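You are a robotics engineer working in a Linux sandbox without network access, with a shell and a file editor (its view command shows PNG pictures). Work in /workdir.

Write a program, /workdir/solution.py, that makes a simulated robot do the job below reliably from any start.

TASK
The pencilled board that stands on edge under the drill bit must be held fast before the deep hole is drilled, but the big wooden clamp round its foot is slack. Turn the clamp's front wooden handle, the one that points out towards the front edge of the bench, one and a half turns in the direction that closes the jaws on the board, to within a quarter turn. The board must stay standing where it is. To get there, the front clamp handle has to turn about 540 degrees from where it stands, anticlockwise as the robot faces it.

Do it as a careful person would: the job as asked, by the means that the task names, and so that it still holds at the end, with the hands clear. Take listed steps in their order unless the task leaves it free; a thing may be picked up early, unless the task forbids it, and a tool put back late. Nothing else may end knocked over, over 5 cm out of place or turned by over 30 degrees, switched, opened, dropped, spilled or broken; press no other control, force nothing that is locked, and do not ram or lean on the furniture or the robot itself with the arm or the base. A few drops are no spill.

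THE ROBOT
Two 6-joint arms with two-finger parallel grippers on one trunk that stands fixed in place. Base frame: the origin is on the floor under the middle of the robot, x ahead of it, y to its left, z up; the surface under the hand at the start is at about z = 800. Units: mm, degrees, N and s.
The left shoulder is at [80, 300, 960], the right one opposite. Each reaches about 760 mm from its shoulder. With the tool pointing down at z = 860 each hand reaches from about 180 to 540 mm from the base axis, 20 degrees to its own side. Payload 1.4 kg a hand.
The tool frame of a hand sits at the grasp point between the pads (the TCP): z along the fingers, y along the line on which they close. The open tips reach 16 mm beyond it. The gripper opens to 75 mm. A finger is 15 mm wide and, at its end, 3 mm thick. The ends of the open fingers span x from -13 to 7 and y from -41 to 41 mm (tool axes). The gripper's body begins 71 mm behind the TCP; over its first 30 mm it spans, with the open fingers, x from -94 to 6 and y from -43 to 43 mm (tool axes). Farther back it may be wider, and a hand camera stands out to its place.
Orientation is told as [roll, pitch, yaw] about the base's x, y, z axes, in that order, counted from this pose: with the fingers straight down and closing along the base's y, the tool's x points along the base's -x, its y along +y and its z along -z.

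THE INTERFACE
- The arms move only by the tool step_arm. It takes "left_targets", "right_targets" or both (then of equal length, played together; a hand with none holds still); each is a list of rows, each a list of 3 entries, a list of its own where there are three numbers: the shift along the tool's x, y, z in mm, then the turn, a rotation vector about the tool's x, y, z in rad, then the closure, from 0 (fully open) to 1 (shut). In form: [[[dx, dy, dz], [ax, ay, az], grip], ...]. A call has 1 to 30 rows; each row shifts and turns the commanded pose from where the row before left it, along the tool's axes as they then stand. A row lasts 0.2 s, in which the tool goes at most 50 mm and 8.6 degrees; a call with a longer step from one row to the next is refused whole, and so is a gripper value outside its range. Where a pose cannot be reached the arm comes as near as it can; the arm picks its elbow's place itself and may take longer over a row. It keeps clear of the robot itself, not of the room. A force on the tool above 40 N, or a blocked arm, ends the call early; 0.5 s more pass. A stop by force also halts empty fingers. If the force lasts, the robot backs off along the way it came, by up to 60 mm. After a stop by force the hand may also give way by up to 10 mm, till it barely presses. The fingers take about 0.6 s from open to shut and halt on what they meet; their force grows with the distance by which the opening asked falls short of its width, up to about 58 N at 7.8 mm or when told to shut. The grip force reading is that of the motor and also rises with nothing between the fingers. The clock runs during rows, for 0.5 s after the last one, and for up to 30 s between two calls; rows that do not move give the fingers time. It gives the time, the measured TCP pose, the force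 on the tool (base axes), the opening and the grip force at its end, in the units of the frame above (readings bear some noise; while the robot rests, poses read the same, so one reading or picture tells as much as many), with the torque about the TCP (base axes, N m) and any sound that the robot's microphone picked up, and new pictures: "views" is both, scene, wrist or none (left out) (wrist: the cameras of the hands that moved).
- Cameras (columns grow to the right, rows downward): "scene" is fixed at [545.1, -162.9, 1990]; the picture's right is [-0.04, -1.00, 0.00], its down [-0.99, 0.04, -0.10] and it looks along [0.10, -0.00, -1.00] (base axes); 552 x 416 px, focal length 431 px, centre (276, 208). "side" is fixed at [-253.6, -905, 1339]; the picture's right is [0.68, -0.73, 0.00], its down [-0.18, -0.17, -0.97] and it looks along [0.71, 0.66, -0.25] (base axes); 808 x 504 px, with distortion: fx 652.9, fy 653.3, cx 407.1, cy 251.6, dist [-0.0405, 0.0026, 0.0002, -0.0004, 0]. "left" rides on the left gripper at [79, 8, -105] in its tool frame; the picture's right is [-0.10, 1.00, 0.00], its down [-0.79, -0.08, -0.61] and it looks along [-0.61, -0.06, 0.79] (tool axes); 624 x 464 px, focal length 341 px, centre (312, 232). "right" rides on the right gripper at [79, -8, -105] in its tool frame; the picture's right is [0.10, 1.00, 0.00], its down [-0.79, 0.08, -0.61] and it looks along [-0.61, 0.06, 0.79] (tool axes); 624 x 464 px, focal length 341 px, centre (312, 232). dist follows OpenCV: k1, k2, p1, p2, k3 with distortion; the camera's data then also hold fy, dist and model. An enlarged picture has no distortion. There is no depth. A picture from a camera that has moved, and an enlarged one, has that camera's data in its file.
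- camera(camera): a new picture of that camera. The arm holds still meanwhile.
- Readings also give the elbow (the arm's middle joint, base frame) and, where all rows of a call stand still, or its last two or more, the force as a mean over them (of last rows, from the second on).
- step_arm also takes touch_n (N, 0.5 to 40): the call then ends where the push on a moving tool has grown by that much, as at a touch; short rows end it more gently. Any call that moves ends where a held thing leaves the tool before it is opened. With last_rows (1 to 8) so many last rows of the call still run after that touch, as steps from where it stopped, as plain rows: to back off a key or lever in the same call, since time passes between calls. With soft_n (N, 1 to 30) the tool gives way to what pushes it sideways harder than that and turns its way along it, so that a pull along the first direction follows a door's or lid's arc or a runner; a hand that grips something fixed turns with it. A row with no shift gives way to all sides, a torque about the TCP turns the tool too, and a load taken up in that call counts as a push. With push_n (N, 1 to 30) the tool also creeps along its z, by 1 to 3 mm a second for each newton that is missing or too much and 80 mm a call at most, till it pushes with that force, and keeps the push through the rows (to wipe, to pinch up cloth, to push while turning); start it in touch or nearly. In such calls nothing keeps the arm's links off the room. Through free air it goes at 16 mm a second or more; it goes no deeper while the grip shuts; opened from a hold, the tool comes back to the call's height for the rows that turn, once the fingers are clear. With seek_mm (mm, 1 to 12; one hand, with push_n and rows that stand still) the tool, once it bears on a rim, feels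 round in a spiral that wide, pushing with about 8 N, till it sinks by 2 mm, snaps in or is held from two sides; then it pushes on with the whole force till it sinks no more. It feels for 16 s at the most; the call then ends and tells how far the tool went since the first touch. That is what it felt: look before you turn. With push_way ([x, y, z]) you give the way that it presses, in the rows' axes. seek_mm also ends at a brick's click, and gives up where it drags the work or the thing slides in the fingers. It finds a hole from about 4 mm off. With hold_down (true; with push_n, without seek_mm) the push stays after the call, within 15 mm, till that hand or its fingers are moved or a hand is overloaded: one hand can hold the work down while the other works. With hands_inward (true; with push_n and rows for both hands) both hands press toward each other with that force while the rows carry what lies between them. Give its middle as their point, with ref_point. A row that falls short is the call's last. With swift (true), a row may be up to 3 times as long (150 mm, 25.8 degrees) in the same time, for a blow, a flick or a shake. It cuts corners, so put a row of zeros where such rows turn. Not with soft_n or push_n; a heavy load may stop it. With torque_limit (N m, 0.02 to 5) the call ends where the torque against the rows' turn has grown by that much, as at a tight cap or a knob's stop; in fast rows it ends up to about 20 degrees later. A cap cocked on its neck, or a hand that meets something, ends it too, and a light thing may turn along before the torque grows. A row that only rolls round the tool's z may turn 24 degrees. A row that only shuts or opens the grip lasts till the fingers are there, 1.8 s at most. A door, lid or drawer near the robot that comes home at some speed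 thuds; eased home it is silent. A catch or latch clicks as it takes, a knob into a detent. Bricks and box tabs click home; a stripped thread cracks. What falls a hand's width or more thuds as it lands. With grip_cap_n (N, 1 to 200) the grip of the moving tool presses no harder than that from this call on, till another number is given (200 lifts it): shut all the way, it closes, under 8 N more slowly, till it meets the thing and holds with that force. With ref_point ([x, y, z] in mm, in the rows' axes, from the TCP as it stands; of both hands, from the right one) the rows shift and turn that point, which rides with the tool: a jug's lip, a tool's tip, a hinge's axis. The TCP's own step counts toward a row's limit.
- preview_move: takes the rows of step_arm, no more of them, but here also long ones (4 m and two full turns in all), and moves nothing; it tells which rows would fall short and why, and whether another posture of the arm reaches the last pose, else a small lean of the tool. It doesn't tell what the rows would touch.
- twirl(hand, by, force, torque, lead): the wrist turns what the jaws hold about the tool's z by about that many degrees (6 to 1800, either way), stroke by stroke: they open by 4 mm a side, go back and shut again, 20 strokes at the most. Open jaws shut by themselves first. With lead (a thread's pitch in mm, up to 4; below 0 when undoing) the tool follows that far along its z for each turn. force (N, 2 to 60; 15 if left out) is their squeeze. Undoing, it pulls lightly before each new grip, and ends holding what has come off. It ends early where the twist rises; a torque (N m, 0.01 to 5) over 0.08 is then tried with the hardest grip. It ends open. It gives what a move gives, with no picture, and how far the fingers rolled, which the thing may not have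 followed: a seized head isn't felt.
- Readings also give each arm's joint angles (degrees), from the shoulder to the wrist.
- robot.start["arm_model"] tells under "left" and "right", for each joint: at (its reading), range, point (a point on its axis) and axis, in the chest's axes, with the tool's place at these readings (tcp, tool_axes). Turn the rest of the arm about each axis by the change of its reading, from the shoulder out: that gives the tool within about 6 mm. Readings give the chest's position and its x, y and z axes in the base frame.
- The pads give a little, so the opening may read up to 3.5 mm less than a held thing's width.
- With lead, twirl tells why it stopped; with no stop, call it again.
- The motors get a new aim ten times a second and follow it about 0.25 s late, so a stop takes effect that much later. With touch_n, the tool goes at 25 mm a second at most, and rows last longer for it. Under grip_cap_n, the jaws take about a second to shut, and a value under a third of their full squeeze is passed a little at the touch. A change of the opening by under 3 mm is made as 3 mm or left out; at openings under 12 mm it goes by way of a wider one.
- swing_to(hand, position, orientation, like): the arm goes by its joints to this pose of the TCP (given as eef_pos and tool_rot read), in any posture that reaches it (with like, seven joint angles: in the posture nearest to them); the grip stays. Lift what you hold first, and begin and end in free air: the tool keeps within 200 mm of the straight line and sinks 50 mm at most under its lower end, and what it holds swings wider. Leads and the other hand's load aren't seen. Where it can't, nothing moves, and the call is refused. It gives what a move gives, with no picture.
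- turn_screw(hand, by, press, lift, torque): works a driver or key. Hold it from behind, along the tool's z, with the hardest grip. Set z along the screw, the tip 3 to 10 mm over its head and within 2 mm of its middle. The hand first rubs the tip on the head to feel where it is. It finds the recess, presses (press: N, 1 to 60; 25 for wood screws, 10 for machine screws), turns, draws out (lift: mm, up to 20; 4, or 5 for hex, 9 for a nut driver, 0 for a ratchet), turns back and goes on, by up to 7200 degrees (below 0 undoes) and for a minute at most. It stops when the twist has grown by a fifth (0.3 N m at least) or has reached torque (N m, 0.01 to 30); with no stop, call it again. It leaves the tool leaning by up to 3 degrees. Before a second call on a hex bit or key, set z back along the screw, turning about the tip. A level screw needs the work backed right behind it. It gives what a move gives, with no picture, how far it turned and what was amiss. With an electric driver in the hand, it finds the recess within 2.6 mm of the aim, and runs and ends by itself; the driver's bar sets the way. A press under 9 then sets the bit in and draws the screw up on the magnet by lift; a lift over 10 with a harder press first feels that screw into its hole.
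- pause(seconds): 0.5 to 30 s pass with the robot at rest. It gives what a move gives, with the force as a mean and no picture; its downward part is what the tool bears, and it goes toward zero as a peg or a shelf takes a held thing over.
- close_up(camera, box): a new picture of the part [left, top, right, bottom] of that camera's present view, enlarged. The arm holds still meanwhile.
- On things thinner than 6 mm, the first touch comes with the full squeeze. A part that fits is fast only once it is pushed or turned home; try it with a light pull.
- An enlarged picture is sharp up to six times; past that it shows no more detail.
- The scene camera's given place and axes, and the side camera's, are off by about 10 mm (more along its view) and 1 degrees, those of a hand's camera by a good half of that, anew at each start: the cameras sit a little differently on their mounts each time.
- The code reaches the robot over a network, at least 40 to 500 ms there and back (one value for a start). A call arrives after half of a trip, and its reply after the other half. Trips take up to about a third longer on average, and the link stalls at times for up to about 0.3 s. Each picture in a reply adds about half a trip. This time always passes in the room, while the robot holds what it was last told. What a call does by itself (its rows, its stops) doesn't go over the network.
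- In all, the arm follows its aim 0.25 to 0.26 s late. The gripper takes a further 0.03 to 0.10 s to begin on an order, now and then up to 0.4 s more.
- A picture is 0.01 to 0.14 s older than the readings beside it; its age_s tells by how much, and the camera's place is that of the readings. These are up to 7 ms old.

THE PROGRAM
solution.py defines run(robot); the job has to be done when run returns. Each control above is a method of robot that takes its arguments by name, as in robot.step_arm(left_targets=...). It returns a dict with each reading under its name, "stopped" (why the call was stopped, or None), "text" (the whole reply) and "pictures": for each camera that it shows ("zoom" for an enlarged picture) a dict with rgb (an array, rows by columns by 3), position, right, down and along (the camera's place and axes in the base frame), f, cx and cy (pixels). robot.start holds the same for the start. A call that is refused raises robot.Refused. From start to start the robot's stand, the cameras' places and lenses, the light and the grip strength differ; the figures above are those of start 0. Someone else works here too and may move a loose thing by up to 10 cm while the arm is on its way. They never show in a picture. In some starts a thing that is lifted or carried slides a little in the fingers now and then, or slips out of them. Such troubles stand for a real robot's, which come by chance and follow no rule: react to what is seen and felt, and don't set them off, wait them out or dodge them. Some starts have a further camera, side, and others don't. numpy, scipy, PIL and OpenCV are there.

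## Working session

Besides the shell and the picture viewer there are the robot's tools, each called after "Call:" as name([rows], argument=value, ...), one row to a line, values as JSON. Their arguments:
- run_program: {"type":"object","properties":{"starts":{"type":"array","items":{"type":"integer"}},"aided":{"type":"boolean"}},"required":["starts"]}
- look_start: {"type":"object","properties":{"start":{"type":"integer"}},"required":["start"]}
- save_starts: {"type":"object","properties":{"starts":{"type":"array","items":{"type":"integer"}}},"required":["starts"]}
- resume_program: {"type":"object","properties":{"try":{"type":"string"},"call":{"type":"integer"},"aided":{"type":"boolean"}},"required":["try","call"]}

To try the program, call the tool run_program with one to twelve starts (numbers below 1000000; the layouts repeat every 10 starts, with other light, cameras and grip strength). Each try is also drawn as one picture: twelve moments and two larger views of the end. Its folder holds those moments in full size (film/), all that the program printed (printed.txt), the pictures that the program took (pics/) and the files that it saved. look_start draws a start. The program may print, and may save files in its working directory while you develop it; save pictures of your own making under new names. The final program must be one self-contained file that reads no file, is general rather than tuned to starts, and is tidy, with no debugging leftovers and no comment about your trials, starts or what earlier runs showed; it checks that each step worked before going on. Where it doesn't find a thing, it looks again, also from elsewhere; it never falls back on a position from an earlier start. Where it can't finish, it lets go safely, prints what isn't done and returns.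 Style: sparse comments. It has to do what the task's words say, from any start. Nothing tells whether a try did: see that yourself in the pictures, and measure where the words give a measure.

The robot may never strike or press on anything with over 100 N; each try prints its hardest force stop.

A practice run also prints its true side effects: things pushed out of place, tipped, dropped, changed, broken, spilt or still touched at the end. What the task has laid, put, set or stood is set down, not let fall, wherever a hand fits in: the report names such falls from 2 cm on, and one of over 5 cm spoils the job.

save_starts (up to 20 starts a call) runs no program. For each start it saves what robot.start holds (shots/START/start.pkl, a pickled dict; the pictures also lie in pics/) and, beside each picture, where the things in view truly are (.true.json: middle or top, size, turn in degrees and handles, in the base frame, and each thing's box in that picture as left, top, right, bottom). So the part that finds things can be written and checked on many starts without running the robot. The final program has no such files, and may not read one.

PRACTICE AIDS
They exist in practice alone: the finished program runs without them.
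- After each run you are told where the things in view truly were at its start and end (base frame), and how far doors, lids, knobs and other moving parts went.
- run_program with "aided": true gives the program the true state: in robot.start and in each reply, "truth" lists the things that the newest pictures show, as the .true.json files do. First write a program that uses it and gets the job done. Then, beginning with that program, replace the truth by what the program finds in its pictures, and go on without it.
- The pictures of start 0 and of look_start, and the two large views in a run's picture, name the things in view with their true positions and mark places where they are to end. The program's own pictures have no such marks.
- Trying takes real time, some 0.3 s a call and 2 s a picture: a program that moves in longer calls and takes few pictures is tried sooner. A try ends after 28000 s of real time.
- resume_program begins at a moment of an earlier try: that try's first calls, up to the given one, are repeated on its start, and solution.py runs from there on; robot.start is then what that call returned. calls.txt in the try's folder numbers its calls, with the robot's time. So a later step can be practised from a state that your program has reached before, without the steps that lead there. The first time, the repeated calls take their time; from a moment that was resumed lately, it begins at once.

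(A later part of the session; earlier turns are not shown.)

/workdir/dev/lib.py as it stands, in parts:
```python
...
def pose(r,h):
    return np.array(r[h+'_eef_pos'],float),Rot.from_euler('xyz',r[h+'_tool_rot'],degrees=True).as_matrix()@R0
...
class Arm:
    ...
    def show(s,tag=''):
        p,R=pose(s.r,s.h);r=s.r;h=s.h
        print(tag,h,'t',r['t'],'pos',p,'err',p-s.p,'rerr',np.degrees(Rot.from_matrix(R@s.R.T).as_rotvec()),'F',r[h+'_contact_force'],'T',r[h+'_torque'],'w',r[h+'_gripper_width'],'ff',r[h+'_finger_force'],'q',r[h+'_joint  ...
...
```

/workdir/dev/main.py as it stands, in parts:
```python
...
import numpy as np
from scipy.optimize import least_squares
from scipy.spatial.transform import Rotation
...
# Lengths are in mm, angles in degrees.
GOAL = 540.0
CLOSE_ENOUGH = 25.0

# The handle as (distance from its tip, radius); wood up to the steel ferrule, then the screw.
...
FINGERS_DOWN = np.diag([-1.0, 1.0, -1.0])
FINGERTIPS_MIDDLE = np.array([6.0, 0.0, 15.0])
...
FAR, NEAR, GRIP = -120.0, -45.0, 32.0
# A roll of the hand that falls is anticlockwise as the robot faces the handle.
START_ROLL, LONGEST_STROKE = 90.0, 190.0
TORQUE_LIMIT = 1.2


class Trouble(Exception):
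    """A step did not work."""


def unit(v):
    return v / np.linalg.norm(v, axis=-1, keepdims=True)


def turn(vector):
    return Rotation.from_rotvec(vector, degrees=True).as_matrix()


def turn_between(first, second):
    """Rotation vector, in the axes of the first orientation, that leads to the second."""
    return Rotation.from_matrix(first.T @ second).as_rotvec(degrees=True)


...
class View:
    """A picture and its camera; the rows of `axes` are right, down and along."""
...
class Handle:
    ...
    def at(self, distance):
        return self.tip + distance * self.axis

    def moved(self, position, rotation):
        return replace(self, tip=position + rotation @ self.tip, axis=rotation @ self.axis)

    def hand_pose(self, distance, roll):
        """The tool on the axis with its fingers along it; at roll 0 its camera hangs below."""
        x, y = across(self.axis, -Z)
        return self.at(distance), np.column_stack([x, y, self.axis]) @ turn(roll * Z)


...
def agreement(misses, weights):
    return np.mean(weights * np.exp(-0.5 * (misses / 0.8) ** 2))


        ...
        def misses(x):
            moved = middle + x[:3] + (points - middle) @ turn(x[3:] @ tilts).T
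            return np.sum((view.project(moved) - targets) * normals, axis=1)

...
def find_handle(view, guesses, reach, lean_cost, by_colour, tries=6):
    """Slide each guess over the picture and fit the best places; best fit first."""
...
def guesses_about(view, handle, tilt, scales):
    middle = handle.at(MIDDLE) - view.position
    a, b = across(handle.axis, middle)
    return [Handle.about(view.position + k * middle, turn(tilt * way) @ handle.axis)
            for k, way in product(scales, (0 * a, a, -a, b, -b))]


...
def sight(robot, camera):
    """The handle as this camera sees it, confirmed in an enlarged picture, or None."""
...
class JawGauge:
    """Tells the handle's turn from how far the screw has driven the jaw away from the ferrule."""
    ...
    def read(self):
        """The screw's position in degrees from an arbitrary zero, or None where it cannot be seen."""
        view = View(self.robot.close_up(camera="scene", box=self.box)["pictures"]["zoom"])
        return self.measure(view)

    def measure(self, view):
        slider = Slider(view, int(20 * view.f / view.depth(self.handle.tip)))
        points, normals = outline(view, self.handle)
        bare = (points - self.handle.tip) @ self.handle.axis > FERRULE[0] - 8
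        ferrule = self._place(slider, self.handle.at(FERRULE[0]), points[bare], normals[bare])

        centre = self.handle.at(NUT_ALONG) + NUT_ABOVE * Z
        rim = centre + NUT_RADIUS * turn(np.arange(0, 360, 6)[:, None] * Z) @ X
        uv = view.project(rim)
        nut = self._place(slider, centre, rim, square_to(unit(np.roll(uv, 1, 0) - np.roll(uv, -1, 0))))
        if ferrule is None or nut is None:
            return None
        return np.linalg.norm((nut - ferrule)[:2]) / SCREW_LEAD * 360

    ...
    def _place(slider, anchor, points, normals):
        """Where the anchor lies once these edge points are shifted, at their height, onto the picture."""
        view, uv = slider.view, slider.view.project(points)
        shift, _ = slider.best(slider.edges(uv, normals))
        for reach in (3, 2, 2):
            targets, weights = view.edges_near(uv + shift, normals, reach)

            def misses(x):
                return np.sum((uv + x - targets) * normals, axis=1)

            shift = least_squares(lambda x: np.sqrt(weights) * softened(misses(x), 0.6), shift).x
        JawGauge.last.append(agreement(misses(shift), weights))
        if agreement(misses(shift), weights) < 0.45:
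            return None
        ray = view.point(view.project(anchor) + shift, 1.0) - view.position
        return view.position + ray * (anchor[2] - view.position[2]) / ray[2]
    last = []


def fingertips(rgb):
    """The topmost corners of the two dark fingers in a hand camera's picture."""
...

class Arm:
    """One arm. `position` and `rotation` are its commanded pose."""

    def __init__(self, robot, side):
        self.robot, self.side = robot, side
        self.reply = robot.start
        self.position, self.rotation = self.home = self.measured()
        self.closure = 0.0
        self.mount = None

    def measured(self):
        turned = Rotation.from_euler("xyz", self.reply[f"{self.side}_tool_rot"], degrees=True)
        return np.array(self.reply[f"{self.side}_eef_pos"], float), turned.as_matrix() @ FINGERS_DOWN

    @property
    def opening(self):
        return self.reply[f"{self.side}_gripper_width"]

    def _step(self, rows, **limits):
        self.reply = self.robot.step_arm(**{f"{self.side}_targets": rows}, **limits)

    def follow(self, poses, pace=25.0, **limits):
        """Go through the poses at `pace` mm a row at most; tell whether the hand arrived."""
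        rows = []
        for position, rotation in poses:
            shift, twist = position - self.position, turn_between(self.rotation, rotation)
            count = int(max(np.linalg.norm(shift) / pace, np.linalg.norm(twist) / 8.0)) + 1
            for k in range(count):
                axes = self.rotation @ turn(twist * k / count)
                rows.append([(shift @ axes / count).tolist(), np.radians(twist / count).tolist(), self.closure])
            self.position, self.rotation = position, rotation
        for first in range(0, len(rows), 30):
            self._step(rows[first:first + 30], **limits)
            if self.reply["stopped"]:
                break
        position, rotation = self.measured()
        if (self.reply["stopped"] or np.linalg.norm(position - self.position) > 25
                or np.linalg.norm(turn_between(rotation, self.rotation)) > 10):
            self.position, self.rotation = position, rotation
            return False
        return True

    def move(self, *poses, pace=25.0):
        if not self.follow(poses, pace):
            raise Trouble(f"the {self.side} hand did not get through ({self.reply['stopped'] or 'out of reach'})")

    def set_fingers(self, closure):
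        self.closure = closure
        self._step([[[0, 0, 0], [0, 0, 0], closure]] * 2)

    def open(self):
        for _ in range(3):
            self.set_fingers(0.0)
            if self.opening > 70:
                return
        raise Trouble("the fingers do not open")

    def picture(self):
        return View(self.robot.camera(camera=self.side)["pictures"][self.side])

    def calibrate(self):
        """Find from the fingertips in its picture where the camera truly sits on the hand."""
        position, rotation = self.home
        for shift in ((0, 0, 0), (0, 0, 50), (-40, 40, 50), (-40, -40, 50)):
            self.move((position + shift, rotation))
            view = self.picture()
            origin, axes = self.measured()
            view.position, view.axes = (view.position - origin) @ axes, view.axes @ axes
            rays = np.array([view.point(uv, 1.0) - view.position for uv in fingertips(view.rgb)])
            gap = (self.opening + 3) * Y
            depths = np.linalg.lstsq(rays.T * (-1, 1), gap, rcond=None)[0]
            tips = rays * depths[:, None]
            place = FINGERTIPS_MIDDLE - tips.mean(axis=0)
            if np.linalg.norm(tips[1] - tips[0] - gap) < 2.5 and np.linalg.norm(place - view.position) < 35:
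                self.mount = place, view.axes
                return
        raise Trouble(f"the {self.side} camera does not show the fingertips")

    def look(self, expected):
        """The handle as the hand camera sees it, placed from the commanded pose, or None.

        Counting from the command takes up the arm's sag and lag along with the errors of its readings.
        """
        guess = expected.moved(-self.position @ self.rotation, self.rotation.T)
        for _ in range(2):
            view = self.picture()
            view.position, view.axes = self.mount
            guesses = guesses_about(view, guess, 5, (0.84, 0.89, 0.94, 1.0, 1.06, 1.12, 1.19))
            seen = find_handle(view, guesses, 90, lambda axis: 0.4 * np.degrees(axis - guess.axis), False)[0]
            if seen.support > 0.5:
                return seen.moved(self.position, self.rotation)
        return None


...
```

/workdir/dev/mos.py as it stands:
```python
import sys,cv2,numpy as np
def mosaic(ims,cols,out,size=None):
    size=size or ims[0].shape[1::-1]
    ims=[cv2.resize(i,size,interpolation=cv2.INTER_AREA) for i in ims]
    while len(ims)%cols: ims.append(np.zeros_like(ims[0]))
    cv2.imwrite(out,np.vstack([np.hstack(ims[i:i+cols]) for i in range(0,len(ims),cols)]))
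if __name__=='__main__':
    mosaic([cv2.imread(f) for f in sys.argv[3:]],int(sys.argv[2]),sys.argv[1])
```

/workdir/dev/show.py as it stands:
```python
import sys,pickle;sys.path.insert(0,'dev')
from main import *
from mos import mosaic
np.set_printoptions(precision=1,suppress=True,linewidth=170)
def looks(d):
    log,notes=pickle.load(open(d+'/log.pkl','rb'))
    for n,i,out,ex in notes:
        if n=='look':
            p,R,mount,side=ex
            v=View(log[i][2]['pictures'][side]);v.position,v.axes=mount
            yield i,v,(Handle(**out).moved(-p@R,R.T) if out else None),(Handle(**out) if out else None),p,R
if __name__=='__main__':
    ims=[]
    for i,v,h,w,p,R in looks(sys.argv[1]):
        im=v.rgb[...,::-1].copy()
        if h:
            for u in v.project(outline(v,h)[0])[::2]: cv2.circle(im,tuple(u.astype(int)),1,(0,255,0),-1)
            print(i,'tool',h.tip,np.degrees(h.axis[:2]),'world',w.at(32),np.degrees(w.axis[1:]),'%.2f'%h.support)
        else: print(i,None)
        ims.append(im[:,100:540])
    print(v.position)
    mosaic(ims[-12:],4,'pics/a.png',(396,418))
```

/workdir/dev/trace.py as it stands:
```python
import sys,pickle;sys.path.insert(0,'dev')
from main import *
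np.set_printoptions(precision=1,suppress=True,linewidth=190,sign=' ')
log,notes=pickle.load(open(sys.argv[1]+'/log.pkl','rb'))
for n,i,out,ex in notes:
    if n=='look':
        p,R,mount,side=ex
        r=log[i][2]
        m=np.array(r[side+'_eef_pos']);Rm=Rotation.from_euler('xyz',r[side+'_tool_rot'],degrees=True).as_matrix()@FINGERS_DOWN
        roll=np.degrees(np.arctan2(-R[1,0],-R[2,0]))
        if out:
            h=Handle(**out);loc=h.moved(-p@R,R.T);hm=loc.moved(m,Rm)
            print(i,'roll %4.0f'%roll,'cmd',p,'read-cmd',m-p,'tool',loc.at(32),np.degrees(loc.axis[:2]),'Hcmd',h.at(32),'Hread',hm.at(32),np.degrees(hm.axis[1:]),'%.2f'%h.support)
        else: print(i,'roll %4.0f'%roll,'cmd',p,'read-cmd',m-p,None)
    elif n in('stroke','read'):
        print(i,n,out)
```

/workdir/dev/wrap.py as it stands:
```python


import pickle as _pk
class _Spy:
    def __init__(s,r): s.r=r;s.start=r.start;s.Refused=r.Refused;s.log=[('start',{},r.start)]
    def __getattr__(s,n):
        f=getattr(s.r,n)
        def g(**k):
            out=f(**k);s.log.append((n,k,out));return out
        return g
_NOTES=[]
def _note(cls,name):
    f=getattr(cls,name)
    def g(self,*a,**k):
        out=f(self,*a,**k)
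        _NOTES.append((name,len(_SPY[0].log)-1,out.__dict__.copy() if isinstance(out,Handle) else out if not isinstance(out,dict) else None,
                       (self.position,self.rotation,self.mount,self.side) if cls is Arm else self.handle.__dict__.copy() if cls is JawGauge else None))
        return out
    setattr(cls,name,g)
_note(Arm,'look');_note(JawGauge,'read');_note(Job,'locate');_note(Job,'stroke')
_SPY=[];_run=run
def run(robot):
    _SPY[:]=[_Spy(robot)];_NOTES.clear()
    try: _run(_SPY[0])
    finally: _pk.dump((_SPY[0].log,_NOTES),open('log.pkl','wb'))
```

```bash
cd /workdir && sed -i "s/r=log\[i\]\[2\]/r=next(log[j][2] for j in range(i,-1,-1) if side+'_eef_pos' in log[j][2])/" dev/trace.py && for s in 0 4 7; do python dev/trace.py runs/007_start$s; echo; done
```

```text
7 roll   -0 cmd [  425.6     1.3  1031.1] read-cmd [ 0.3  0.9  4.6] tool [-13.1  -4.7 150.5] [-0.2 -1.7] Hcmd [ 576.2   -0.1 1044.2] Hread [  576.4     0.3  1049.4] [-0.7  0.4] 0.65
10 roll  -90 cmd [  499.2     0.5  1043.9] read-cmd [-3.   1.2  3.4] tool [ 3.7 -1.2 81.5] [-0.7  0.5] Hcmd [  580.8     3.6  1043. ] Hread [  577.8     4.9  1046.9] [-1.1  1.1] 0.67
12 roll  -90 cmd [  503.8     5.2  1042. ] read-cmd [-1.  -1.   5.8] tool [ 1.9 -2.3 75. ] [-0.1  0. ] Hcmd [  578.8     5.6  1040.7] Hread [  577.8     4.7  1047. ] [-1.2  1.1] 0.67
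14 roll  -90 cmd [  501.8     7.3  1039.7] read-cmd [-0.6 -0.9  4. ] tool [-1.2  2.3 78.9] [ 0.6  0.2] Hcmd [  580.7     4.4  1043. ] Hread [  580.      3.7  1047.3] [-0.5  1.1] 0.64
16 roll  -90 cmd [  503.7     5.3  1041.8] read-cmd [-2.1  1.4  1.2] tool [-1.6  2.7 78.2] [ 0.2  0.2] Hcmd [  581.9     2.7  1045.8] Hread [  579.7     4.1  1047. ] [-0.5  1.1] 0.63
18 roll  -90 cmd [  581.9     2.7  1045.8] read-cmd [-3.   0.7  3.8] tool [ 1.7 -3.2  0.4] [-0.6 -0. ] Hcmd [  582.3     4.4  1042.6] Hread [  579.4     5.1  1046.4] [-1.1  1.3] 0.61
20 roll  -90 cmd [  582.3     4.4  1042.6] read-cmd [-2.  -1.   7.2] tool [ 1.8 -3.  -1. ] [-0.2 -0.1] Hcmd [  581.4     6.2  1039.5] Hread [  579.4     5.2  1046.7] [-1.1  1.3] 0.60
22 roll  -90 cmd [  581.4     6.2  1039.5] read-cmd [-1.4 -1.6  4.7] tool [ 0.6  2.6 -1. ] [ 0.3  0.4] Hcmd [  580.4     6.8  1042.1] Hread [  579.      5.2  1046.8] [-1.   1.5] 0.63
24 roll  -90 cmd [  580.4     6.8  1042.1] read-cmd [-0.9 -1.   2. ] tool [-0.1  2.5 -0.8] [-0.1  0.3] Hcmd [  579.4     6.8  1044.6] Hread [  578.6     5.7  1046.6] [-1.1  1.5] 0.63
26 roll    0 cmd [  579.4     6.8  1044.6] read-cmd [-0.  -3.3 -6.6] tool [-15.1   0.4   3.4] [ 0.4  1. ] Hcmd [  582.4     7.1  1059.8] Hread [  582.5     3.6  1053.2] [ 0.1  0.7] 0.67
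28 roll   90 cmd [  582.4     7.1  1059.8] read-cmd [-1.3 -1.9  5.7] tool [ 1.6 14.3 -4.3] [-0.6  0.2] Hcmd [  578.4     5.5  1045.5] Hread [  577.2     3.6  1051.1] [ 0.6  1.4] 0.54
29 read 7001.4211357099675
31 roll  -90 cmd [  579.4     6.8  1044.6] read-cmd [-0.1  2.2  9.2] tool [-6.8 -7.  -1.7] [-0.4 -1.2] Hcmd [ 577.8   -0.  1037.5] Hread [  577.8     2.1  1046.8] [-1.3  1.2] 0.59
33 roll  -90 cmd [ 577.8   -0.  1037.5] read-cmd [-1.7  2.3  4.5] tool [ 0.6  4.7  1.1] [ 0.1  0.6] Hcmd [  578.9     0.6  1042.2] Hread [  577.2     2.9  1046.7] [-1.2  1.5] 0.65
35 roll  -90 cmd [  578.9     0.6  1042.2] read-cmd [-2.7  1.6  0.1] tool [ 0.9  4.3  1. ] [ 0.   0.6] Hcmd [  579.9     1.4  1046.5] Hread [  577.2     3.   1046.6] [-1.3  1.5] 0.65
37 roll  -90 cmd [  579.9     1.4  1046.5] read-cmd [-2.4  1.1 -1. ] tool [ 1.3  1.5  0.4] [-0.   0.2] Hcmd [  580.3     2.7  1048. ] Hread [  577.9     3.8  1047. ] [-1.2  1.5] 0.63
40 stroke (np.float64(179.25563266436006), True)
41 read 7181.663537235462
43 roll  -90 cmd [  580.3     2.7  1048. ] read-cmd [ 0.2  2.1  6.5] tool [-5.  -7.5 -3.2] [ 0.4 -1.1] Hcmd [ 577.3   -2.3 1040.4] Hread [ 577.5   -0.2 1046.9] [-0.7  1.3] 0.60
45 roll  -90 cmd [ 577.3   -2.3 1040.4] read-cmd [-0.2  1.9  6.9] tool [ 1.2 -0.7 -0.2] [ 0.4 -0. ] Hcmd [ 577.1   -1.1 1039.8] Hread [  577.      0.8  1046.6] [-0.8  1.4] 0.62
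48 stroke (np.float64(179.37570053379562), True)
49 read 7360.0929083448955
51 roll  -90 cmd [ 577.1   -1.1 1039.8] read-cmd [ 1.2  1.6  8.7] tool [-1.2 -1.8 -1.1] [ 0.3  0.1] Hcmd [ 576.    -2.2 1038. ] Hread [ 577.2   -0.7 1046.7] [-0.3  1.4] 0.61
53 roll  -90 cmd [ 576.    -2.2 1038. ] read-cmd [ 0.4  1.5  4.6] tool [ 0.4  3.9  0.3] [-0.1  0.5] Hcmd [ 576.3   -1.9 1041.9] Hread [ 576.7   -0.3 1046.5] [-0.3  1.4] 0.65
55 roll  -90 cmd [ 576.3   -1.9 1041.9] read-cmd [ 0.6  1.1  2.1] tool [ 0.9  3.3  0.4] [ 0.1  0.3] Hcmd [ 576.6   -1.  1045.2] Hread [  577.2     0.1  1047.3] [-0.3  1.4] 0.63
57 roll  -90 cmd [ 576.6   -1.  1045.2] read-cmd [-0.1 -0.1 -1.3] tool [ 0.9  1.7  0.3] [-0.1 -0. ] Hcmd [ 576.8   -0.1 1046.9] Hread [ 576.7   -0.2 1045.6] [-0.5  1.1] 0.63
60 stroke (np.float64(180.27164301310438), True)
61 read 7544.718362959763

7 roll   -0 cmd [ 452.   -38.7 1037.6] read-cmd [-0.6  0.6  4.9] tool [-18.9 -13.8 168.9] [-3.3 -3.3] Hcmd [ 621.   -50.5 1056.8] Hread [ 620.4  -50.  1062.1] [-2.7  3.5] 0.59
10 roll  -90 cmd [ 544.2  -46.9 1052.2] read-cmd [-3.  -1.9  3.1] tool [  1.3   1.7  78.9] [ 1.3 -1.9] Hcmd [ 622.8  -49.3 1058.7] Hread [ 619.8  -51.2 1062.2] [-1.4  1.9] 0.62
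12 roll  -90 cmd [ 545.9  -47.4 1056.6] read-cmd [ -0.3   0.8 -10.5] tool [-2.7 17.3 76.4] [ 0.4  1.3] Hcmd [ 621.7  -51.9 1075.9] Hread [ 621.7  -51.1 1064.5] [-1.2  2.1] 0.62
14 roll  -90 cmd [ 544.8  -50.6 1072. ] read-cmd [ 0.3  0.5 -8.2] tool [ 1.3 -2.  75.7] [-0.5  0.4] Hcmd [ 620.5  -50.6 1073.8] Hread [ 620.8  -50.3 1064.4] [-1.5  2.4] 0.63
16 roll  -90 cmd [ 543.7  -48.6 1069.4] read-cmd [ 0.4 -0.6 -3.4] tool [ 3.2 -5.8 75.9] [ 0.1 -0.4] Hcmd [ 619.8  -47.4 1068. ] Hread [ 620.2  -48.  1063.5] [-1.4  2.1] 0.61
18 roll  -90 cmd [ 619.8  -47.4 1068. ] read-cmd [-3.2  0.2  1.4] tool [-1.2 -7.8  4.2] [-0.3 -0.2] Hcmd [ 624.3  -48.7 1060.4] Hread [ 621.2  -48.5 1061.8] [-1.7  2.8] 0.56
20 roll  -90 cmd [ 624.3  -48.7 1060.4] read-cmd [-3.2  0.7  1.4] tool [-1.6 -1.4  0.6] [ 0.2  0.3] Hcmd [ 624.9  -50.4 1059. ] Hread [ 621.7  -49.6 1060.4] [-1.4  2.8] 0.60
22 roll    0 cmd [ 624.9  -50.4 1059. ] read-cmd [-2.  -1.8  5.1] tool [ 4.4  8.  -1.2] [ 1.2 -0.4] Hcmd [ 624.1  -42.3 1054.6] Hread [ 622.1  -44.1 1059.7] [-1.6  2.5] 0.58
24 roll   90 cmd [ 624.1  -42.3 1054.6] read-cmd [-1.2 -2.1  1. ] tool [ 0.8 -1.3 -6.3] [ 0.2 -0.9] Hcmd [ 617.8  -42.9 1055.6] Hread [ 616.6  -45.  1056.7] [-1.9  2.6] 0.61
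25 read 7014.0944899527385
27 roll  -90 cmd [ 624.9  -50.4 1059. ] read-cmd [-1.7  1.2  8.1] tool [ 0.4 -6.7 -2.4] [ 0.2 -0.7] Hcmd [ 622.9  -49.9 1052.1] Hread [ 621.2  -48.8 1060.2] [-1.3  2.8] 0.56
29 roll  -90 cmd [ 622.9  -49.9 1052.1] read-cmd [-1.5  1.4  7. ] tool [-0.2  1.2 -0.5] [-0.1 -0.1] Hcmd [ 622.4  -50.1 1053.3] Hread [ 620.9  -48.7 1060.3] [-1.2  2.7] 0.62
32 stroke (np.float64(179.9447551684682), True)
33 read 7196.661258880761
35 roll  -90 cmd [ 622.4  -50.1 1053.3] read-cmd [-1.1  0.4  8. ] tool [ 1.2 -0.7 -0. ] [ 0.1 -0.3] Hcmd [ 622.4  -48.9 1052.6] Hread [ 621.4  -48.5 1060.6] [-1.3  2.7] 0.64
37 roll  -90 cmd [ 622.4  -48.9 1052.6] read-cmd [-1.6 -0.1  7.3] tool [ 1.2  1.   0.1] [-0.   0.1] Hcmd [ 622.5  -47.7 1053.6] Hread [ 620.9  -47.8 1060.9] [-1.3  2.8] 0.64
40 stroke (np.float64(179.82845239047197), True)
41 read 7375.998709573771
43 roll  -90 cmd [ 622.5  -47.7 1053.6] read-cmd [-1.6  1.3  8.1] tool [-1.8 -0.2  0.7] [-0.1  0.1] Hcmd [ 623.1  -49.6 1053.4] Hread [ 621.6  -48.2 1061.5] [-1.3  2.8] 0.62
45 roll  -90 cmd [ 623.1  -49.6 1053.4] read-cmd [-1.2  0.9  6.9] tool [ 0.5  0.  -0.4] [-0.1  0.1] Hcmd [ 622.8  -49.1 1053.4] Hread [ 621.5  -48.2 1060.3] [-1.4  2.7] 0.63
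48 stroke (np.float64(179.42779467592464), True)
49 read 7556.318665244362

7 roll    0 cmd [ 484.8  -44.4 1025.2] read-cmd [-1.4 -0.3  5.2] tool [  7.9  -1.7 159.5] [ 2.4  0.7] Hcmd [ 644.4  -46.7 1018.3] Hread [ 643.   -46.3 1024.1] [ 0.7 -1.8] 0.71
10 roll  -90 cmd [ 567.4  -47.4 1021. ] read-cmd [-2.7  0.4  4.5] tool [-3.1  0.7 82.9] [-0.4 -0.7] Hcmd [ 650.4  -49.7 1018.8] Hread [ 647.6  -49.6 1024. ] [-0.1 -2.2] 0.71
12 roll  -90 cmd [ 650.4  -49.7 1018.8] read-cmd [-3.5 -1.1  3.6] tool [ 0.3  4.9 -0. ] [-0.2 -0.1] Hcmd [ 650.6  -49.4 1023.7] Hread [ 647.   -50.5 1027.3] [-0.1 -2.1] 0.65
14 roll  -90 cmd [ 650.6  -49.4 1023.7] read-cmd [-3.2 -0.8 -1.4] tool [-0.2  5.7 -1.3] [-0.1  0.5] Hcmd [ 649.6  -49.6 1029.4] Hread [ 646.4  -50.4 1028. ] [-0.2 -2. ] 0.65
16 roll  -90 cmd [ 649.6  -49.6 1029.4] read-cmd [-1.9  0.  -9.6] tool [-0.5  8.3 -1.9] [-0.1  1.2] Hcmd [ 648.   -50.1 1037.8] Hread [ 646.3  -50.  1028.2] [ 0. -2.] 0.66
18 roll  -90 cmd [ 648.   -50.1 1037.8] read-cmd [ -0.4   0.4 -12.3] tool [-0.4  3.  -1.5] [-0.1  0.3] Hcmd [ 646.6  -50.5 1040.9] Hread [ 646.2  -50.1 1028.6] [-0.  -2.1] 0.62
20 roll   -0 cmd [ 646.6  -50.5 1040.9] read-cmd [-1.  -0.9  5.4] tool [ 16.5   1.3   2.5] [ 0.9  0.9] Hcmd [ 648.9  -49.3 1024.3] Hread [ 648.   -49.9 1029.8] [ 1.  -1.3] 0.54
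22 roll   90 cmd [ 648.9  -49.3 1024.3] read-cmd [ 0.1 -1.4  9.5] tool [-3.3  2.3 -3.4] [-0.4  1.5] Hcmd [ 645.3  -46.  1022.2] Hread [ 645.5  -47.4 1031.6] [ 1.1 -2.9] 0.67
23 read 7002.593699533545
26 roll  -90 cmd [ 646.6  -50.5 1040.9] read-cmd [ 0.   2.1  1.9] None
```

```bash
cd /workdir && cp dev/main.py dev/main_v1.py && python - <<'E'
s=open('dev/main.py').read()
s=s.replace("from scipy.optimize import","from scipy.interpolate import interp1d\nfrom scipy.optimize import")
s=s.replace('''GOAL = 540.0
CLOSE_ENOUGH = 25.0
''','''GOAL, CLOSE_ENOUGH, TOLERANCE = 540.0, 25.0, 90.0
''')
s=s.replace('''START_ROLL, LONGEST_STROKE = 90.0, 190.0
TORQUE_LIMIT = 1.2
''','''START_ROLL, LONGEST_STROKE = 90.0, 190.0
TORQUE_LIMIT = 1.2
ATTEMPTS = 4
''')
s=s.replace('''        view = View(self.robot.close_up(camera="scene", box=self.box)["pictures"]["zoom"])
        return self.measure(view)

    def measure(self, view):
''','''        view = View(self.robot.close_up(camera="scene", box=self.box)["pictures"]["zoom"])
''')
s=s.replace("        JawGauge.last.append(agreement(misses(shift), weights))\n","").replace("    last = []\n","")
a=s.index("class Arm:")
s=s[:a]+'''class Arm:
    """One arm. `position` and `rotation` are its commanded pose."""

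    def __init__(self, robot, side):
        self.robot, self.side = robot, side
        self.reply = robot.start
        self.position, self.rotation = self.measured()
        self.waiting = self.position + 60 * Z, self.rotation
        self.closure = 0.0
        self.mount = None

    def measured(self):
        turned = Rotation.from_euler("xyz", self.reply[f"{self.side}_tool_rot"], degrees=True)
        return np.array(self.reply[f"{self.side}_eef_pos"], float), turned.as_matrix() @ FINGERS_DOWN

    def lag(self):
        return self.position - self.measured()[0]

    @property
    def opening(self):
        return self.reply[f"{self.side}_gripper_width"]

    def _step(self, rows, **limits):
        self.reply = self.robot.step_arm(**{f"{self.side}_targets": rows}, **limits)

    def follow(self, poses, pace=25.0, **limits):
        """Go through the poses at `pace` mm a row at most; tell whether the hand arrived."""
        rows, (position, rotation) = [], (self.position, self.rotation)
        for next_position, next_rotation in poses:
            shift, twist = next_position - position, turn_between(rotation, next_rotation)
            count = int(max(np.linalg.norm(shift) / pace, np.linalg.norm(twist) / 8.0)) + 1
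            for k in range(count):
                axes = rotation @ turn(twist * k / count)
                rows.append([(shift @ axes / count).tolist(), np.radians(twist / count).tolist(), self.closure])
            position, rotation = next_position, next_rotation
        for first in range(0, len(rows), 30):
            self._step(rows[first:first + 30], **limits)
            if self.reply["stopped"]:
                break
        reached = self.measured()
        arrived = (not self.reply["stopped"] and np.linalg.norm(reached[0] - position) < 25
                   and np.linalg.norm(turn_between(reached[1], rotation)) < 10)
        self.position, self.rotation = (position, rotation) if arrived else reached
        return arrived

    def move(self, *poses, pace=25.0):
        if not self.follow(poses, pace):
            raise Trouble(f"the {self.side} hand did not get through ({self.reply['stopped'] or 'out of reach'})")

    def settle(self, position, rotation):
        """Go to the pose, then once beyond it by as much as the joints' friction holds the hand back."""
        self.move((position, rotation), pace=15)
        self.move((position + self.lag(), rotation))

    def set_fingers(self, closure):
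        self.closure = closure
        self._step([[[0, 0, 0], [0, 0, 0], closure]] * 2)

    def open(self):
        for _ in range(3):
            self.set_fingers(0.0)
            if self.opening > 70:
                return
        raise Trouble("the fingers do not open")

    def picture(self):
        return View(self.robot.camera(camera=self.side)["pictures"][self.side])

    def calibrate(self):
        """Find from the fingertips in its picture where the camera truly sits on the hand."""
        position, rotation = self.waiting
        for shift in ((0, 0, -60), (0, 0, 0), (-40, 40, 0), (-40, -40, 0)):
            self.move((position + shift, rotation))
            view = self.picture()
            origin, axes = self.measured()
            view.position, view.axes = (view.position - origin) @ axes, view.axes @ axes
            rays = np.array([view.point(uv, 1.0) - view.position for uv in fingertips(view.rgb)])
            gap = (self.opening + 3) * Y
            depths = np.linalg.lstsq(rays.T * (-1, 1), gap, rcond=None)[0]
            tips = rays * depths[:, None]
            place = FINGERTIPS_MIDDLE - tips.mean(axis=0)
            if np.linalg.norm(tips[1] - tips[0] - gap) < 2.5 and np.linalg.norm(place - view.position) < 35:
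                self.mount = place, view.axes
                return
        raise Trouble(f"the {self.side} camera does not show the fingertips")

    def look(self, expected):
        """The handle as the hand camera sees it, placed from the hand's measured pose, or None."""
        position, rotation = self.measured()
        guess = expected.moved(-position @ rotation, rotation.T)
        for _ in range(2):
            view = self.picture()
            view.position, view.axes = self.mount
            guesses = guesses_about(view, guess, 5, (0.84, 0.89, 0.94, 1.0, 1.06, 1.12, 1.19))
            seen = find_handle(view, guesses, 90, lambda axis: 0.4 * np.degrees(axis - guess.axis), False)[0]
            as_expected = np.linalg.norm(seen.at(GRIP) - guess.at(GRIP)) < 8
            if seen.support > (0.4 if as_expected else 0.5):
                return seen.moved(position, rotation)
        return None


class Job:
    def __init__(self, robot):
        self.robot = robot
        self.arms = {side: Arm(robot, side) for side in ("right", "left")}
        self.arm = None
        self.handle = None
        self.turned = 0.0

    def locate(self):
        """Find the handle from above, or else with a raised hand's camera."""
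        for _ in range(2):
            handle = sight(self.robot, "scene")
            if handle:
                return handle
        for self.arm in self.arms.values():
            position, rotation = self.arm.waiting
            inward = -np.sign(position[1])
            survey = position + (-70, 0, 140), turn(40 * inward * Z) @ turn(-50 * Y) @ rotation
            self.arm.move(self.arm.waiting, survey)
            handle = sight(self.robot, self.arm.side)
            self.arm.move(self.arm.waiting)
            if handle:
                return handle
        raise Trouble("no camera shows the clamp's front handle")

    def approach(self, sighted):
        arm = self.arm
        arm.move(arm.waiting)
        self.handle = sighted
        for roll in (0, 45, -45):
            arm.move(sighted.hand_pose(FAR, roll))
            seen = arm.look(sighted)
            if seen:
                break
        else:
            raise Trouble("the hand camera does not show the handle from afar")
        self.handle = seen
        arm.move(seen.hand_pose(FAR, START_ROLL))
        self.line_up(NEAR)
        self.line_up(GRIP)

    def line_up(self, distance):
        """Go to this place on the handle's axis and correct by sight till the handle lies between the fingers."""
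        arm = self.arm
        for _ in range(3):
            arm.settle(*self.handle.hand_pose(distance, START_ROLL))
            seen = arm.look(self.handle)
            if seen is None:
                raise Trouble("the hand camera does not show the handle")
            self.handle = seen
            position, rotation = arm.measured()
            off = np.abs((seen.at(distance) - position) @ rotation)
            if np.all(off < (4, 6, 8)):
                break
        if np.any(off > (8, 13, 14)):
            raise Trouble("the hand does not line up with the handle")

    def rehearse(self):
        """Roll through a stroke with open fingers.

        Gives, as a function of the roll, how the handle seems to shift and tilt and how the hand lags.
        """
        rolls = np.linspace(START_ROLL, -START_ROLL, 5)
        seen, table = self.handle, [np.zeros((3, 3))]
        for roll in rolls[1:]:
            self.arm.move(seen.hand_pose(GRIP, roll))
            seen = self.arm.look(seen) or seen
            table.append([seen.at(GRIP) - self.handle.at(GRIP), seen.axis - self.handle.axis, self.arm.lag()])
        return interp1d(rolls, table, axis=0, fill_value="extrapolate")

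    def arc(self, track, start, end):
        """The poses of a roll about the handle; those of a working stroke lead by the hand's lag."""
        poses = []
        for roll in np.linspace(start, end, int(abs(end - start) / 7.5) + 2)[1:]:
            shift, tilt, lag = track(roll)
            point = self.handle.at(GRIP) + shift + (lag if end < start else 0)
            poses.append(Handle(point, unit(self.handle.axis + tilt)).hand_pose(0, roll))
        return poses

    def stroke(self, track, amount):
        """Grip, turn anticlockwise and let go; give how far the fingers rolled."""
        arm = self.arm
        arm.set_fingers(1.0)
        if not 25 < arm.opening < 38:
            raise Trouble(f"the fingers closed to {arm.opening:.0f} mm, which is not the handle")
        before = arm.measured()[1]
        arm.follow(self.arc(track, START_ROLL, START_ROLL - amount), torque_limit=TORQUE_LIMIT)
        change = before.T @ arm.measured()[1]
        rolled = (90 - np.degrees(np.arctan2(change[1, 0], change[0, 0]))) % 360 - 90
        self.turned += rolled
        arm.open()
        return rolled

    def wind(self, gauge):
        track, roll = self.rehearse(), -START_ROLL
        zero = gauge.read() - self.turned
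        idle = 0
        while GOAL - self.turned > CLOSE_ENOUGH:
            before = self.turned
            amount = (GOAL - before) / np.ceil((GOAL - before) / LONGEST_STROKE)
            self.arm.move(*self.arc(track, roll, START_ROLL))
            self.line_up(GRIP)
            roll = START_ROLL - self.stroke(track, amount)
            # Where the jaw shows that the handle slipped in the fingers, the jaw counts.
            shown = gauge.read() - zero
            if before - 15 < shown < self.turned - 30 and abs(gauge.read() - zero - shown) < 15:
                self.turned = shown
            idle = idle + 1 if self.turned - before < amount / 4 else 0
            if idle == 2:
                raise Stuck("the handle does not turn any further")

    def withdraw(self):
        """Let go, draw back along the handle's axis and return to the waiting pose."""
        arm = self.arm
        if arm is None:
            return
        if arm.closure:
            arm.open()
        if self.handle:
            ahead = (arm.position - self.handle.at(FAR)) @ self.handle.axis
            arm.move((arm.position - max(ahead, 0) * self.handle.axis, arm.rotation), pace=15)
            arm.move(self.handle.hand_pose(FAR, 0))
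            self.handle = None
        arm.move(arm.waiting)

    def attempt(self):
        sighted = self.locate()
        self.arm = self.arms["left" if sighted.tip[1] > 0 else "right"]
        self.arm.calibrate()
        self.approach(sighted)
        self.wind(JawGauge(self.robot, sighted))


def run(robot):
    job = Job(robot)
    for _ in range(ATTEMPTS):
        stuck = False
        try:
            job.attempt()
        except (Trouble, robot.Refused) as trouble:
            print(f"Broke off: {trouble}.")
            stuck = isinstance(trouble, Stuck)
        try:
            job.withdraw()
        except (Trouble, robot.Refused) as trouble:
            print(f"Not done: the hand could not draw back all the way, as {trouble}.")
            break
        if stuck or GOAL - job.turned <= CLOSE_ENOUGH:
            break
    if abs(GOAL - job.turned) < TOLERANCE:
        print(f"The handle is turned by {job.turned:.0f} degrees.")
    else:
        print(f"Not done: the handle is turned by {job.turned:.0f} of {GOAL:.0f} degrees.")
'''
s=s.replace('''    """A step did not work."""
''','''    """A step did not work."""


class Stuck(Trouble):
    """Another attempt would only force the handle."""
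''')
s=s.replace('''from an arbitrary zero, or None where it cannot be seen."""''','''from an arbitrary zero, or NaN where it cannot be seen."""''')
s=s.replace('''        if ferrule is None or nut is None:
            return None
''','')
s=s.replace('''        if agreement(misses(shift), weights) < 0.45:
            return None
''','''        if agreement(misses(shift), weights) < 0.45:
            return np.full(3, np.nan)
''')
open('dev/main.py','w').write(s)
E
cat > dev/trace.py <<'E'
import sys,pickle;sys.path.insert(0,'dev')
from main import *
np.set_printoptions(precision=1,suppress=True,linewidth=190,sign=' ')
for d in sys.argv[1:]:
  print(d)
  log,notes=pickle.load(open(d+'/log.pkl','rb'))
  for n,i,out,ex in notes:
    if n=='look':
        p,R,mount,side=ex
        r=next(log[j][2] for j in range(i,-1,-1) if side+'_eef_pos' in log[j][2])
        m=np.array(r[side+'_eef_pos']);Rm=Rotation.from_euler('xyz',r[side+'_tool_rot'],degrees=True).as_matrix()@FINGERS_DOWN
        roll=np.degrees(np.arctan2(R[1,0],-R[2,0]))
        if out:
            h=Handle(**out);loc=h.moved(-m@Rm,Rm.T)
            print(i,'r%4.0f'%roll,'rd-cmd',m-p,'tool',loc.at(32),np.degrees(loc.axis[:2]),'H',h.at(32),np.degrees(h.axis[1:]),'%.2f'%h.support)
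        else: print(i,'r%4.0f'%roll,'rd-cmd',m-p,None)
    elif n in('stroke','read'):
        print(i,n,'%.1f'%out)
E
python - <<'E'
s=open('/workdir/dev/show.py').read()
s=s.replace("            v=View(","            r=next(log[j][2] for j in range(i,-1,-1) if side+'_eef_pos' in log[j][2]);p=np.array(r[side+'_eef_pos']);R=Rotation.from_euler('xyz',r[side+'_tool_rot'],degrees=True).as_matrix()@FINGERS_DOWN\n            v=View(")
open('/workdir/dev/show.py','w').write(s)
E
cat dev/main.py dev/wrap.py > solution.py && python -c "import solution"
```

```text
(no output)
```

Call:
run_program(starts=[7,0,5], aided=true)

```text
start 7: the program ran to its end; ended at 91 s after 53 calls; force stops 0; side effects: none; picture: runs/008_start7/film.png
truly, at the start (base frame, mm): front clamp handle middle [687.0, -48.0, 1040.0], turned to 540.0 degrees (shut -288.0, open 3600.0); bat pattern board middle [885.0, -237.0, 1153.0], turned -77.0 degrees; eraser middle [615.0, 420.0, 806.0], turned -95.0 degrees; pencil middle [650.0, 300.0, 804.0], turned -82.0 degrees; clamp drawer middle [548.0, -316.0, 658.0], slid to 0.0 (shut 0.0, open 360.0); sanding drawer middle [548.0, 337.0, 658.0], slid to 0.0 (shut 0.0, open 360.0); small brass brush middle [649.0, 118.0, 806.0], turned -78.0 degrees; wooden pumpkin middle [722.0, 510.0, 819.0], turned -80.0 degrees; safety goggles middle [820.0, 270.0, 837.0], turned -70.0 degrees
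truly, at the end (base frame, mm): front clamp handle middle [686.0, -49.0, 1040.0], turned to 1.8 degrees (shut -288.0, open 3600.0); bat pattern board middle [885.0, -237.0, 1153.0], turned -77.0 degrees; eraser middle [615.0, 420.0, 806.0], turned -95.0 degrees; pencil middle [650.0, 300.0, 804.0], turned -82.0 degrees; sanding drawer middle [548.0, 337.0, 658.0], slid to 0.0 (shut 0.0, open 360.0); small brass brush middle [649.0, 118.0, 806.0], turned -78.0 degrees; clamp drawer middle [548.0, -316.0, 658.0], slid to 0.0 (shut 0.0, open 360.0); wooden pumpkin middle [722.0, 510.0, 819.0], turned -80.0 degrees; safety goggles middle [820.0, 270.0, 837.0], turned -70.0 degrees
truly, parts that move: front clamp handle turns from -288 (shut) to 3600 (open) degrees: 540 at the start, 1.8 to 540 on the way, 1.8 at the end; clamp drawer slides from 0 (shut) to 360 (open) mm: 0 at the start, 0 to 0 on the way, 0 at the end; sanding drawer slides from 0 (shut) to 360 (open) mm: 0 at the start, 0 to 0 on the way, 0 at the end; handscrew jaw slides from -4 (shut) to 50 (open) mm: 7.5 at the start, 0 to 7.5 on the way, 0 at the end
The handle is turned by 539 degrees.

start 0: the program ran to its end; ended at 106 s after 53 calls; force stops 0; side effects: none; picture: runs/008_start0/film.png
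truly, at the start (base frame, mm): front clamp handle middle [637.0, 2.0, 1040.0], turned to 540.0 degrees (shut -288.0, open 3600.0); bat pattern board middle [835.0, -187.0, 1153.0], turned -77.0 degrees; pencil middle [600.0, 350.0, 804.0], turned -82.0 degrees; clamp drawer middle [498.0, -266.0, 658.0], slid to 0.0 (shut 0.0, open 360.0); eraser middle [565.0, 470.0, 806.0], turned -95.0 degrees; small brass brush middle [599.0, 168.0, 806.0], turned -78.0 degrees; sanding drawer middle [498.0, 387.0, 658.0], slid to 0.0 (shut 0.0, open 360.0); safety goggles middle [770.0, 320.0, 837.0], turned -70.0 degrees; wooden pumpkin middle [672.0, 560.0, 819.0], turned -80.0 degrees; wood shavings middle [749.0, -93.0, 1064.0], turned -86.0 degrees; wood shavings middle [769.0, -119.0, 1064.0], turned -72.0 degrees
truly, at the end (base frame, mm): front clamp handle middle [634.0, 2.0, 1040.0], turned to -0.7 degrees (shut -288.0, open 3600.0); bat pattern board middle [833.0, -186.0, 1153.0], turned -77.0 degrees; clamp drawer middle [498.0, -266.0, 658.0], slid to 0.0 (shut 0.0, open 360.0); pencil middle [600.0, 350.0, 804.0], turned -82.0 degrees; eraser middle [565.0, 470.0, 806.0], turned -95.0 degrees; small brass brush middle [599.0, 168.0, 806.0], turned -78.0 degrees; sanding drawer middle [498.0, 387.0, 658.0], slid to 0.0 (shut 0.0, open 360.0); safety goggles middle [770.0, 320.0, 837.0], turned -70.0 degrees; wooden pumpkin middle [672.0, 560.0, 819.0], turned -80.0 degrees; wood shavings middle [754.0, -93.0, 1064.0], turned -86.0 degrees
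truly, parts that move: front clamp handle turns from -288 (shut) to 3600 (open) degrees: 540 at the start, -0.7 to 540 on the way, -0.7 at the end; clamp drawer slides from 0 (shut) to 360 (open) mm: 0 at the start, 0 to 0 on the way, 0 at the end; sanding drawer slides from 0 (shut) to 360 (open) mm: 0 at the start, 0 to 0 on the way, 0 at the end; handscrew jaw slides from -4 (shut) to 50 (open) mm: 7.5 at the start, -0 to 7.5 on the way, -0 at the end; rear clamp handle turns from -288 (shut) to 3600 (open) degrees: 540 at the start, -0.6 to 540 on the way, -0.6 at the end
The handle is turned by 539 degrees.

start 5: the program ran to its end; ended at 109 s after 50 calls; force stops 0; side effects: none; picture: runs/008_start5/film.png
truly, at the start (base frame, mm): front clamp handle middle [587.0, 2.0, 1040.0], turned to 540.0 degrees (shut -288.0, open 3600.0); bat pattern board middle [785.0, -187.0, 1153.0], turned -77.0 degrees; pencil middle [550.0, 350.0, 804.0], turned -82.0 degrees; small brass brush middle [549.0, 168.0, 806.0], turned -78.0 degrees; eraser middle [515.0, 470.0, 806.0], turned -95.0 degrees; clamp drawer middle [448.0, -266.0, 658.0], slid to 0.0 (shut 0.0, open 360.0); sanding drawer middle [448.0, 387.0, 658.0], slid to 0.0 (shut 0.0, open 360.0); safety goggles middle [720.0, 320.0, 837.0], turned -70.0 degrees; wooden pumpkin middle [622.0, 560.0, 819.0], turned -80.0 degrees; wood shavings middle [699.0, -93.0, 1064.0], turned -86.0 degrees; wood shavings middle [719.0, -119.0, 1064.0], turned -72.0 degrees; wood shavings middle [743.0, -170.0, 1065.0], turned -86.0 degrees; wood shavings middle [732.0, -143.0, 1065.0], turned -72.0 degrees; wood shavings middle [699.0, -67.0, 1065.0], turned -71.0 degrees; drill table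 top [750.0, -161.0, 1010.0], turned -90.0 degrees; wood shavings middle [722.0, -90.0, 1065.0], turned -69.0 degrees
truly, at the end (base frame, mm): front clamp handle middle [584.0, 2.0, 1040.0], turned to 0.4 degrees (shut -288.0, open 3600.0); bat pattern board middle [783.0, -186.0, 1153.0], turned -77.0 degrees; pencil middle [550.0, 350.0, 804.0], turned -82.0 degrees; clamp drawer middle [448.0, -266.0, 658.0], slid to 0.0 (shut 0.0, open 360.0); small brass brush middle [549.0, 168.0, 806.0], turned -78.0 degrees; sanding drawer middle [448.0, 387.0, 658.0], slid to 0.0 (shut 0.0, open 360.0); safety goggles middle [720.0, 320.0, 837.0], turned -70.0 degrees; wooden pumpkin middle [622.0, 560.0, 819.0], turned -80.0 degrees; wood shavings middle [704.0, -92.0, 1064.0], turned -86.0 degrees; wood shavings middle [724.0, -118.0, 1064.0], turned -71.0 degrees; wood shavings middle [748.0, -168.0, 1065.0], turned -85.0 degrees; wood shavings middle [737.0, -142.0, 1065.0], turned -72.0 degrees; drill table top [750.0, -161.0, 1010.0], turned -90.0 degrees; wood shavings middle [704.0, -66.0, 1065.0], turned -71.0 degrees; wood shavings middle [727.0, -89.0, 1065.0], turned -68.0 degrees; wood shavings middle [694.0, -41.0, 1064.0], turned -85.0 degrees
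truly, parts that move: front clamp handle turns from -288 (shut) to 3600 (open) degrees: 540 at the start, 0.4 to 540 on the way, 0.4 at the end; clamp drawer slides from 0 (shut) to 360 (open) mm: 0 at the start, 0 to 0 on the way, 0 at the end; sanding drawer slides from 0 (shut) to 360 (open) mm: 0 at the start, 0 to 0 on the way, 0 at the end; handscrew jaw slides from -4 (shut) to 50 (open) mm: 7.5 at the start, 0 to 7.5 on the way, 0 at the end; rear clamp handle turns from -288 (shut) to 3600 (open) degrees: 540 at the start, 0.4 to 540 on the way, 0.4 at the end
The handle is turned by 539 degrees.
```

```bash
cd /workdir && python dev/trace.py runs/008_start0 runs/008_start5 runs/008_start7
```

```text
runs/008_start0
7 r   0 rd-cmd [-0.6  1.5  2.7] tool [-16.2  -5.5 155.8] [-1.3 -2.3] H [  580.9     0.9  1049.8] [-1.   1.2] 0.66
11 r  90 rd-cmd [-3.2  1.1  1.9] tool [ 4.2 -2.6 73.9] [-0.3 -0.3] H [  577.8     5.2  1045.8] [-1.2  1. ] 0.68
14 r  90 rd-cmd [-0.2 -3.  -5.5] tool [-0.8  3.3 79.4] [ 0.3  0.3] H [  579.6     4.1  1047.9] [-0.5  1.3] 0.65
17 r  90 rd-cmd [-3.1  0.6  2.9] tool [ 1.6  0.4 -0. ] [-0.7  0.3] H [  579.3     5.5  1046.4] [-0.9  1.5] 0.61
19 r  45 rd-cmd [ 1.  -2.2 -5.1] tool [-5.   6.4  0.1] [ 0.5  0.1] H [  580.2     4.2  1049.4] [-0.4  1.2] 0.68
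21 r  -0 rd-cmd [ 0.4 -2.2 -6. ] tool [-8.9  1.2  2.4] [ 0.5 -0.1] H [  582.8     3.1  1052.4] [-0.1  0.5] 0.67
23 r -45 rd-cmd [ 0.6 -2.8 -8.2] tool [-6.2 -1.6 -4. ] [-2.  -1.8] H [  579.4     3.5  1049.8] [ 0.1  2.5] 0.58
25 r -90 rd-cmd [-1.2 -0.8  8.1] tool [-3.1  6.3 -0.4] [ 0.7  1.6] H [  578.1     5.8  1051.6] [-0.7  1.3] 0.67
26 read 7001.0
30 r  90 rd-cmd [ 2.1  1.7  7.9] tool [-2.   1.1 -2.2] [-0.4 -0.4] H [  577.5     3.1  1046.8] [-1.3  1.5] 0.65
33 stroke 179.1
34 read 7183.0
38 r  90 rd-cmd [ 1.9  2.6  7.2] tool [-0.9 -0.1 -2.8] [-0.2 -0.4] H [  575.9     2.6  1046.7] [-1.4  1.5] 0.60
41 stroke 179.7
42 read 7365.1
46 r  90 rd-cmd [ 1.2  3.   7. ] tool [-0.6  1.4 -1.7] [ 0.2 -0.4] H [  574.7     2.8  1046.7] [-1.2  1.4] 0.65
49 stroke 180.5
50 read 7546.2
runs/008_start5
7 r   0 rd-cmd [ 0.1 -0.3  4.5] tool [  8.9 -23.4 144.7] [ 0.9  0.9] H [  528.5     2.5  1047.9] [ 1.  -0.5] 0.70
11 r  90 rd-cmd [-2.6  1.1  1.7] tool [ 0.2 -4.9 73.1] [ 0.1 -0.1] H [  524.1     3.6  1043.1] [ 1.1 -0.4] 0.69
14 r  90 rd-cmd [-3.4  0.6  2.7] tool [-2.7  3.2  0.5] [ 0.2  0.4] H [  524.6     0.6  1044.3] [ 1.2 -0. ] 0.68
16 r  45 rd-cmd [-0.  -2.1 -5.8] tool [-6.4  5.8  3. ] [ 0.8  0.2] H [ 527.7   -1.9 1047.1] [ 1.9 -0.7] 0.66
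18 r  -0 rd-cmd [ 1.6 -1.7 -3.1] tool [-5.3  3.4 -0.3] [-0.2 -0.7] H [ 528.9   -0.2 1049.4] [ 1.1 -0.4] 0.71
20 r -45 rd-cmd [ 0.6 -1.3 -4.5] tool [-3.6 -1.1 -1.1] [-1.6 -1.8] H [  528.4     0.2  1048.3] [ 1.3  1.7] 0.71
22 r -90 rd-cmd [-0.4  0.3  5.4] tool [-1.2  6.2  0.1] [-0.4  0.8] H [  528.3     1.7  1047.5] [ 1.6  1.4] 0.74
23 read 7031.6
27 r  90 rd-cmd [ 1.3  0.4  6.2] tool [-1.7  1.1 -2.6] [ 0.1 -0.5] H [ 522.8   -1.7 1044.6] [ 1.1 -0.1] 0.67
30 stroke 178.5
31 read 7210.6
35 r  90 rd-cmd [ 1.5  1.9  7.2] tool [ 0.5 -0.1 -1.3] [-0.1 -0.6] H [ 521.7   -0.9 1044.7] [ 0.9 -0.1] 0.66
38 stroke 179.7
39 read 7384.9
43 r  90 rd-cmd [ 1.   1.7  7.5] tool [-1.2 -0.3 -1.8] [ 0.6 -0.4] H [ 520.4   -1.9 1044.5] [ 1.3 -0.2] 0.65
46 stroke 180.5
47 read 7569.1
runs/008_start7
7 r  -0 rd-cmd [-0.6 -0.9  4.8] tool [  7.8  -1.6 158.8] [ 2.5  0.6] H [ 643.   -46.8 1023.7] [ 0.6 -2. ] 0.70
11 r  90 rd-cmd [-2.8 -0.8 -0.7] tool [-2.3  7.3 80.2] [-0.9  0.4] H [ 646.6  -49.4 1024.3] [-0.3 -2.1] 0.70
14 r  90 rd-cmd [-1.3  0.5 -8.4] tool [-1.8  4.2 76.6] [-0.1  0.6] H [ 646.7  -50.2 1024.8] [-0.3 -2.1] 0.70
17 r  90 rd-cmd [-2.6 -0.2  2.7] tool [-0.6  4.9 -0.3] [ 0.2 -0.2] H [ 646.9  -50.5 1027.7] [-0.1 -2.2] 0.67
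19 r  45 rd-cmd [  0.7  -1.2 -13.4] tool [-8.1 11.1 -4.3] [ 0.1  1.3] H [ 644.   -49.5 1028. ] [ 0.9 -2.3] 0.67
21 r  -0 rd-cmd [-0.3 -1.8 -0.2] tool [-2.8  1.9  1.2] [ 0.6  0.3] H [ 644.9  -49.4 1030.6] [ 1.5 -2.8] 0.66
23 r -45 rd-cmd [-1.2 -1.   2.7] tool [ 0.6  2.9  1.1] [ 0.2 -1.2] H [ 644.6  -48.7 1030.8] [ 0.8 -2.1] 0.67
25 r -90 rd-cmd [-0.4 -1.   8.8] tool [-1.5  8.1  1.2] [-0.3  1.2] H [ 645.1  -48.1 1031.5] [ 1.2 -2.9] 0.65
26 read 7003.5
30 r  90 rd-cmd [-0.5  3.   7.6] tool [-0.9  0.6 -1. ] [-0.2 -0.4] H [ 646.6  -50.5 1027.2] [-0.2 -2.1] 0.64
33 stroke 178.5
34 read 7182.3
38 r  90 rd-cmd [-0.6  2.2  7.6] tool [-0.2  0.5 -0.9] [ 0.4 -0.4] H [ 646.   -51.5 1027.4] [-0. -2.] 0.67
41 stroke 179.4
42 read 7362.5
46 r  90 rd-cmd [-1.3  3.2  7.7] tool [ 0.3  1.3 -0.1] [ 0.3 -0.3] H [ 645.3  -52.  1027.6] [ 0.2 -2.1] 0.65
49 stroke 181.1
50 read 7544.0
```

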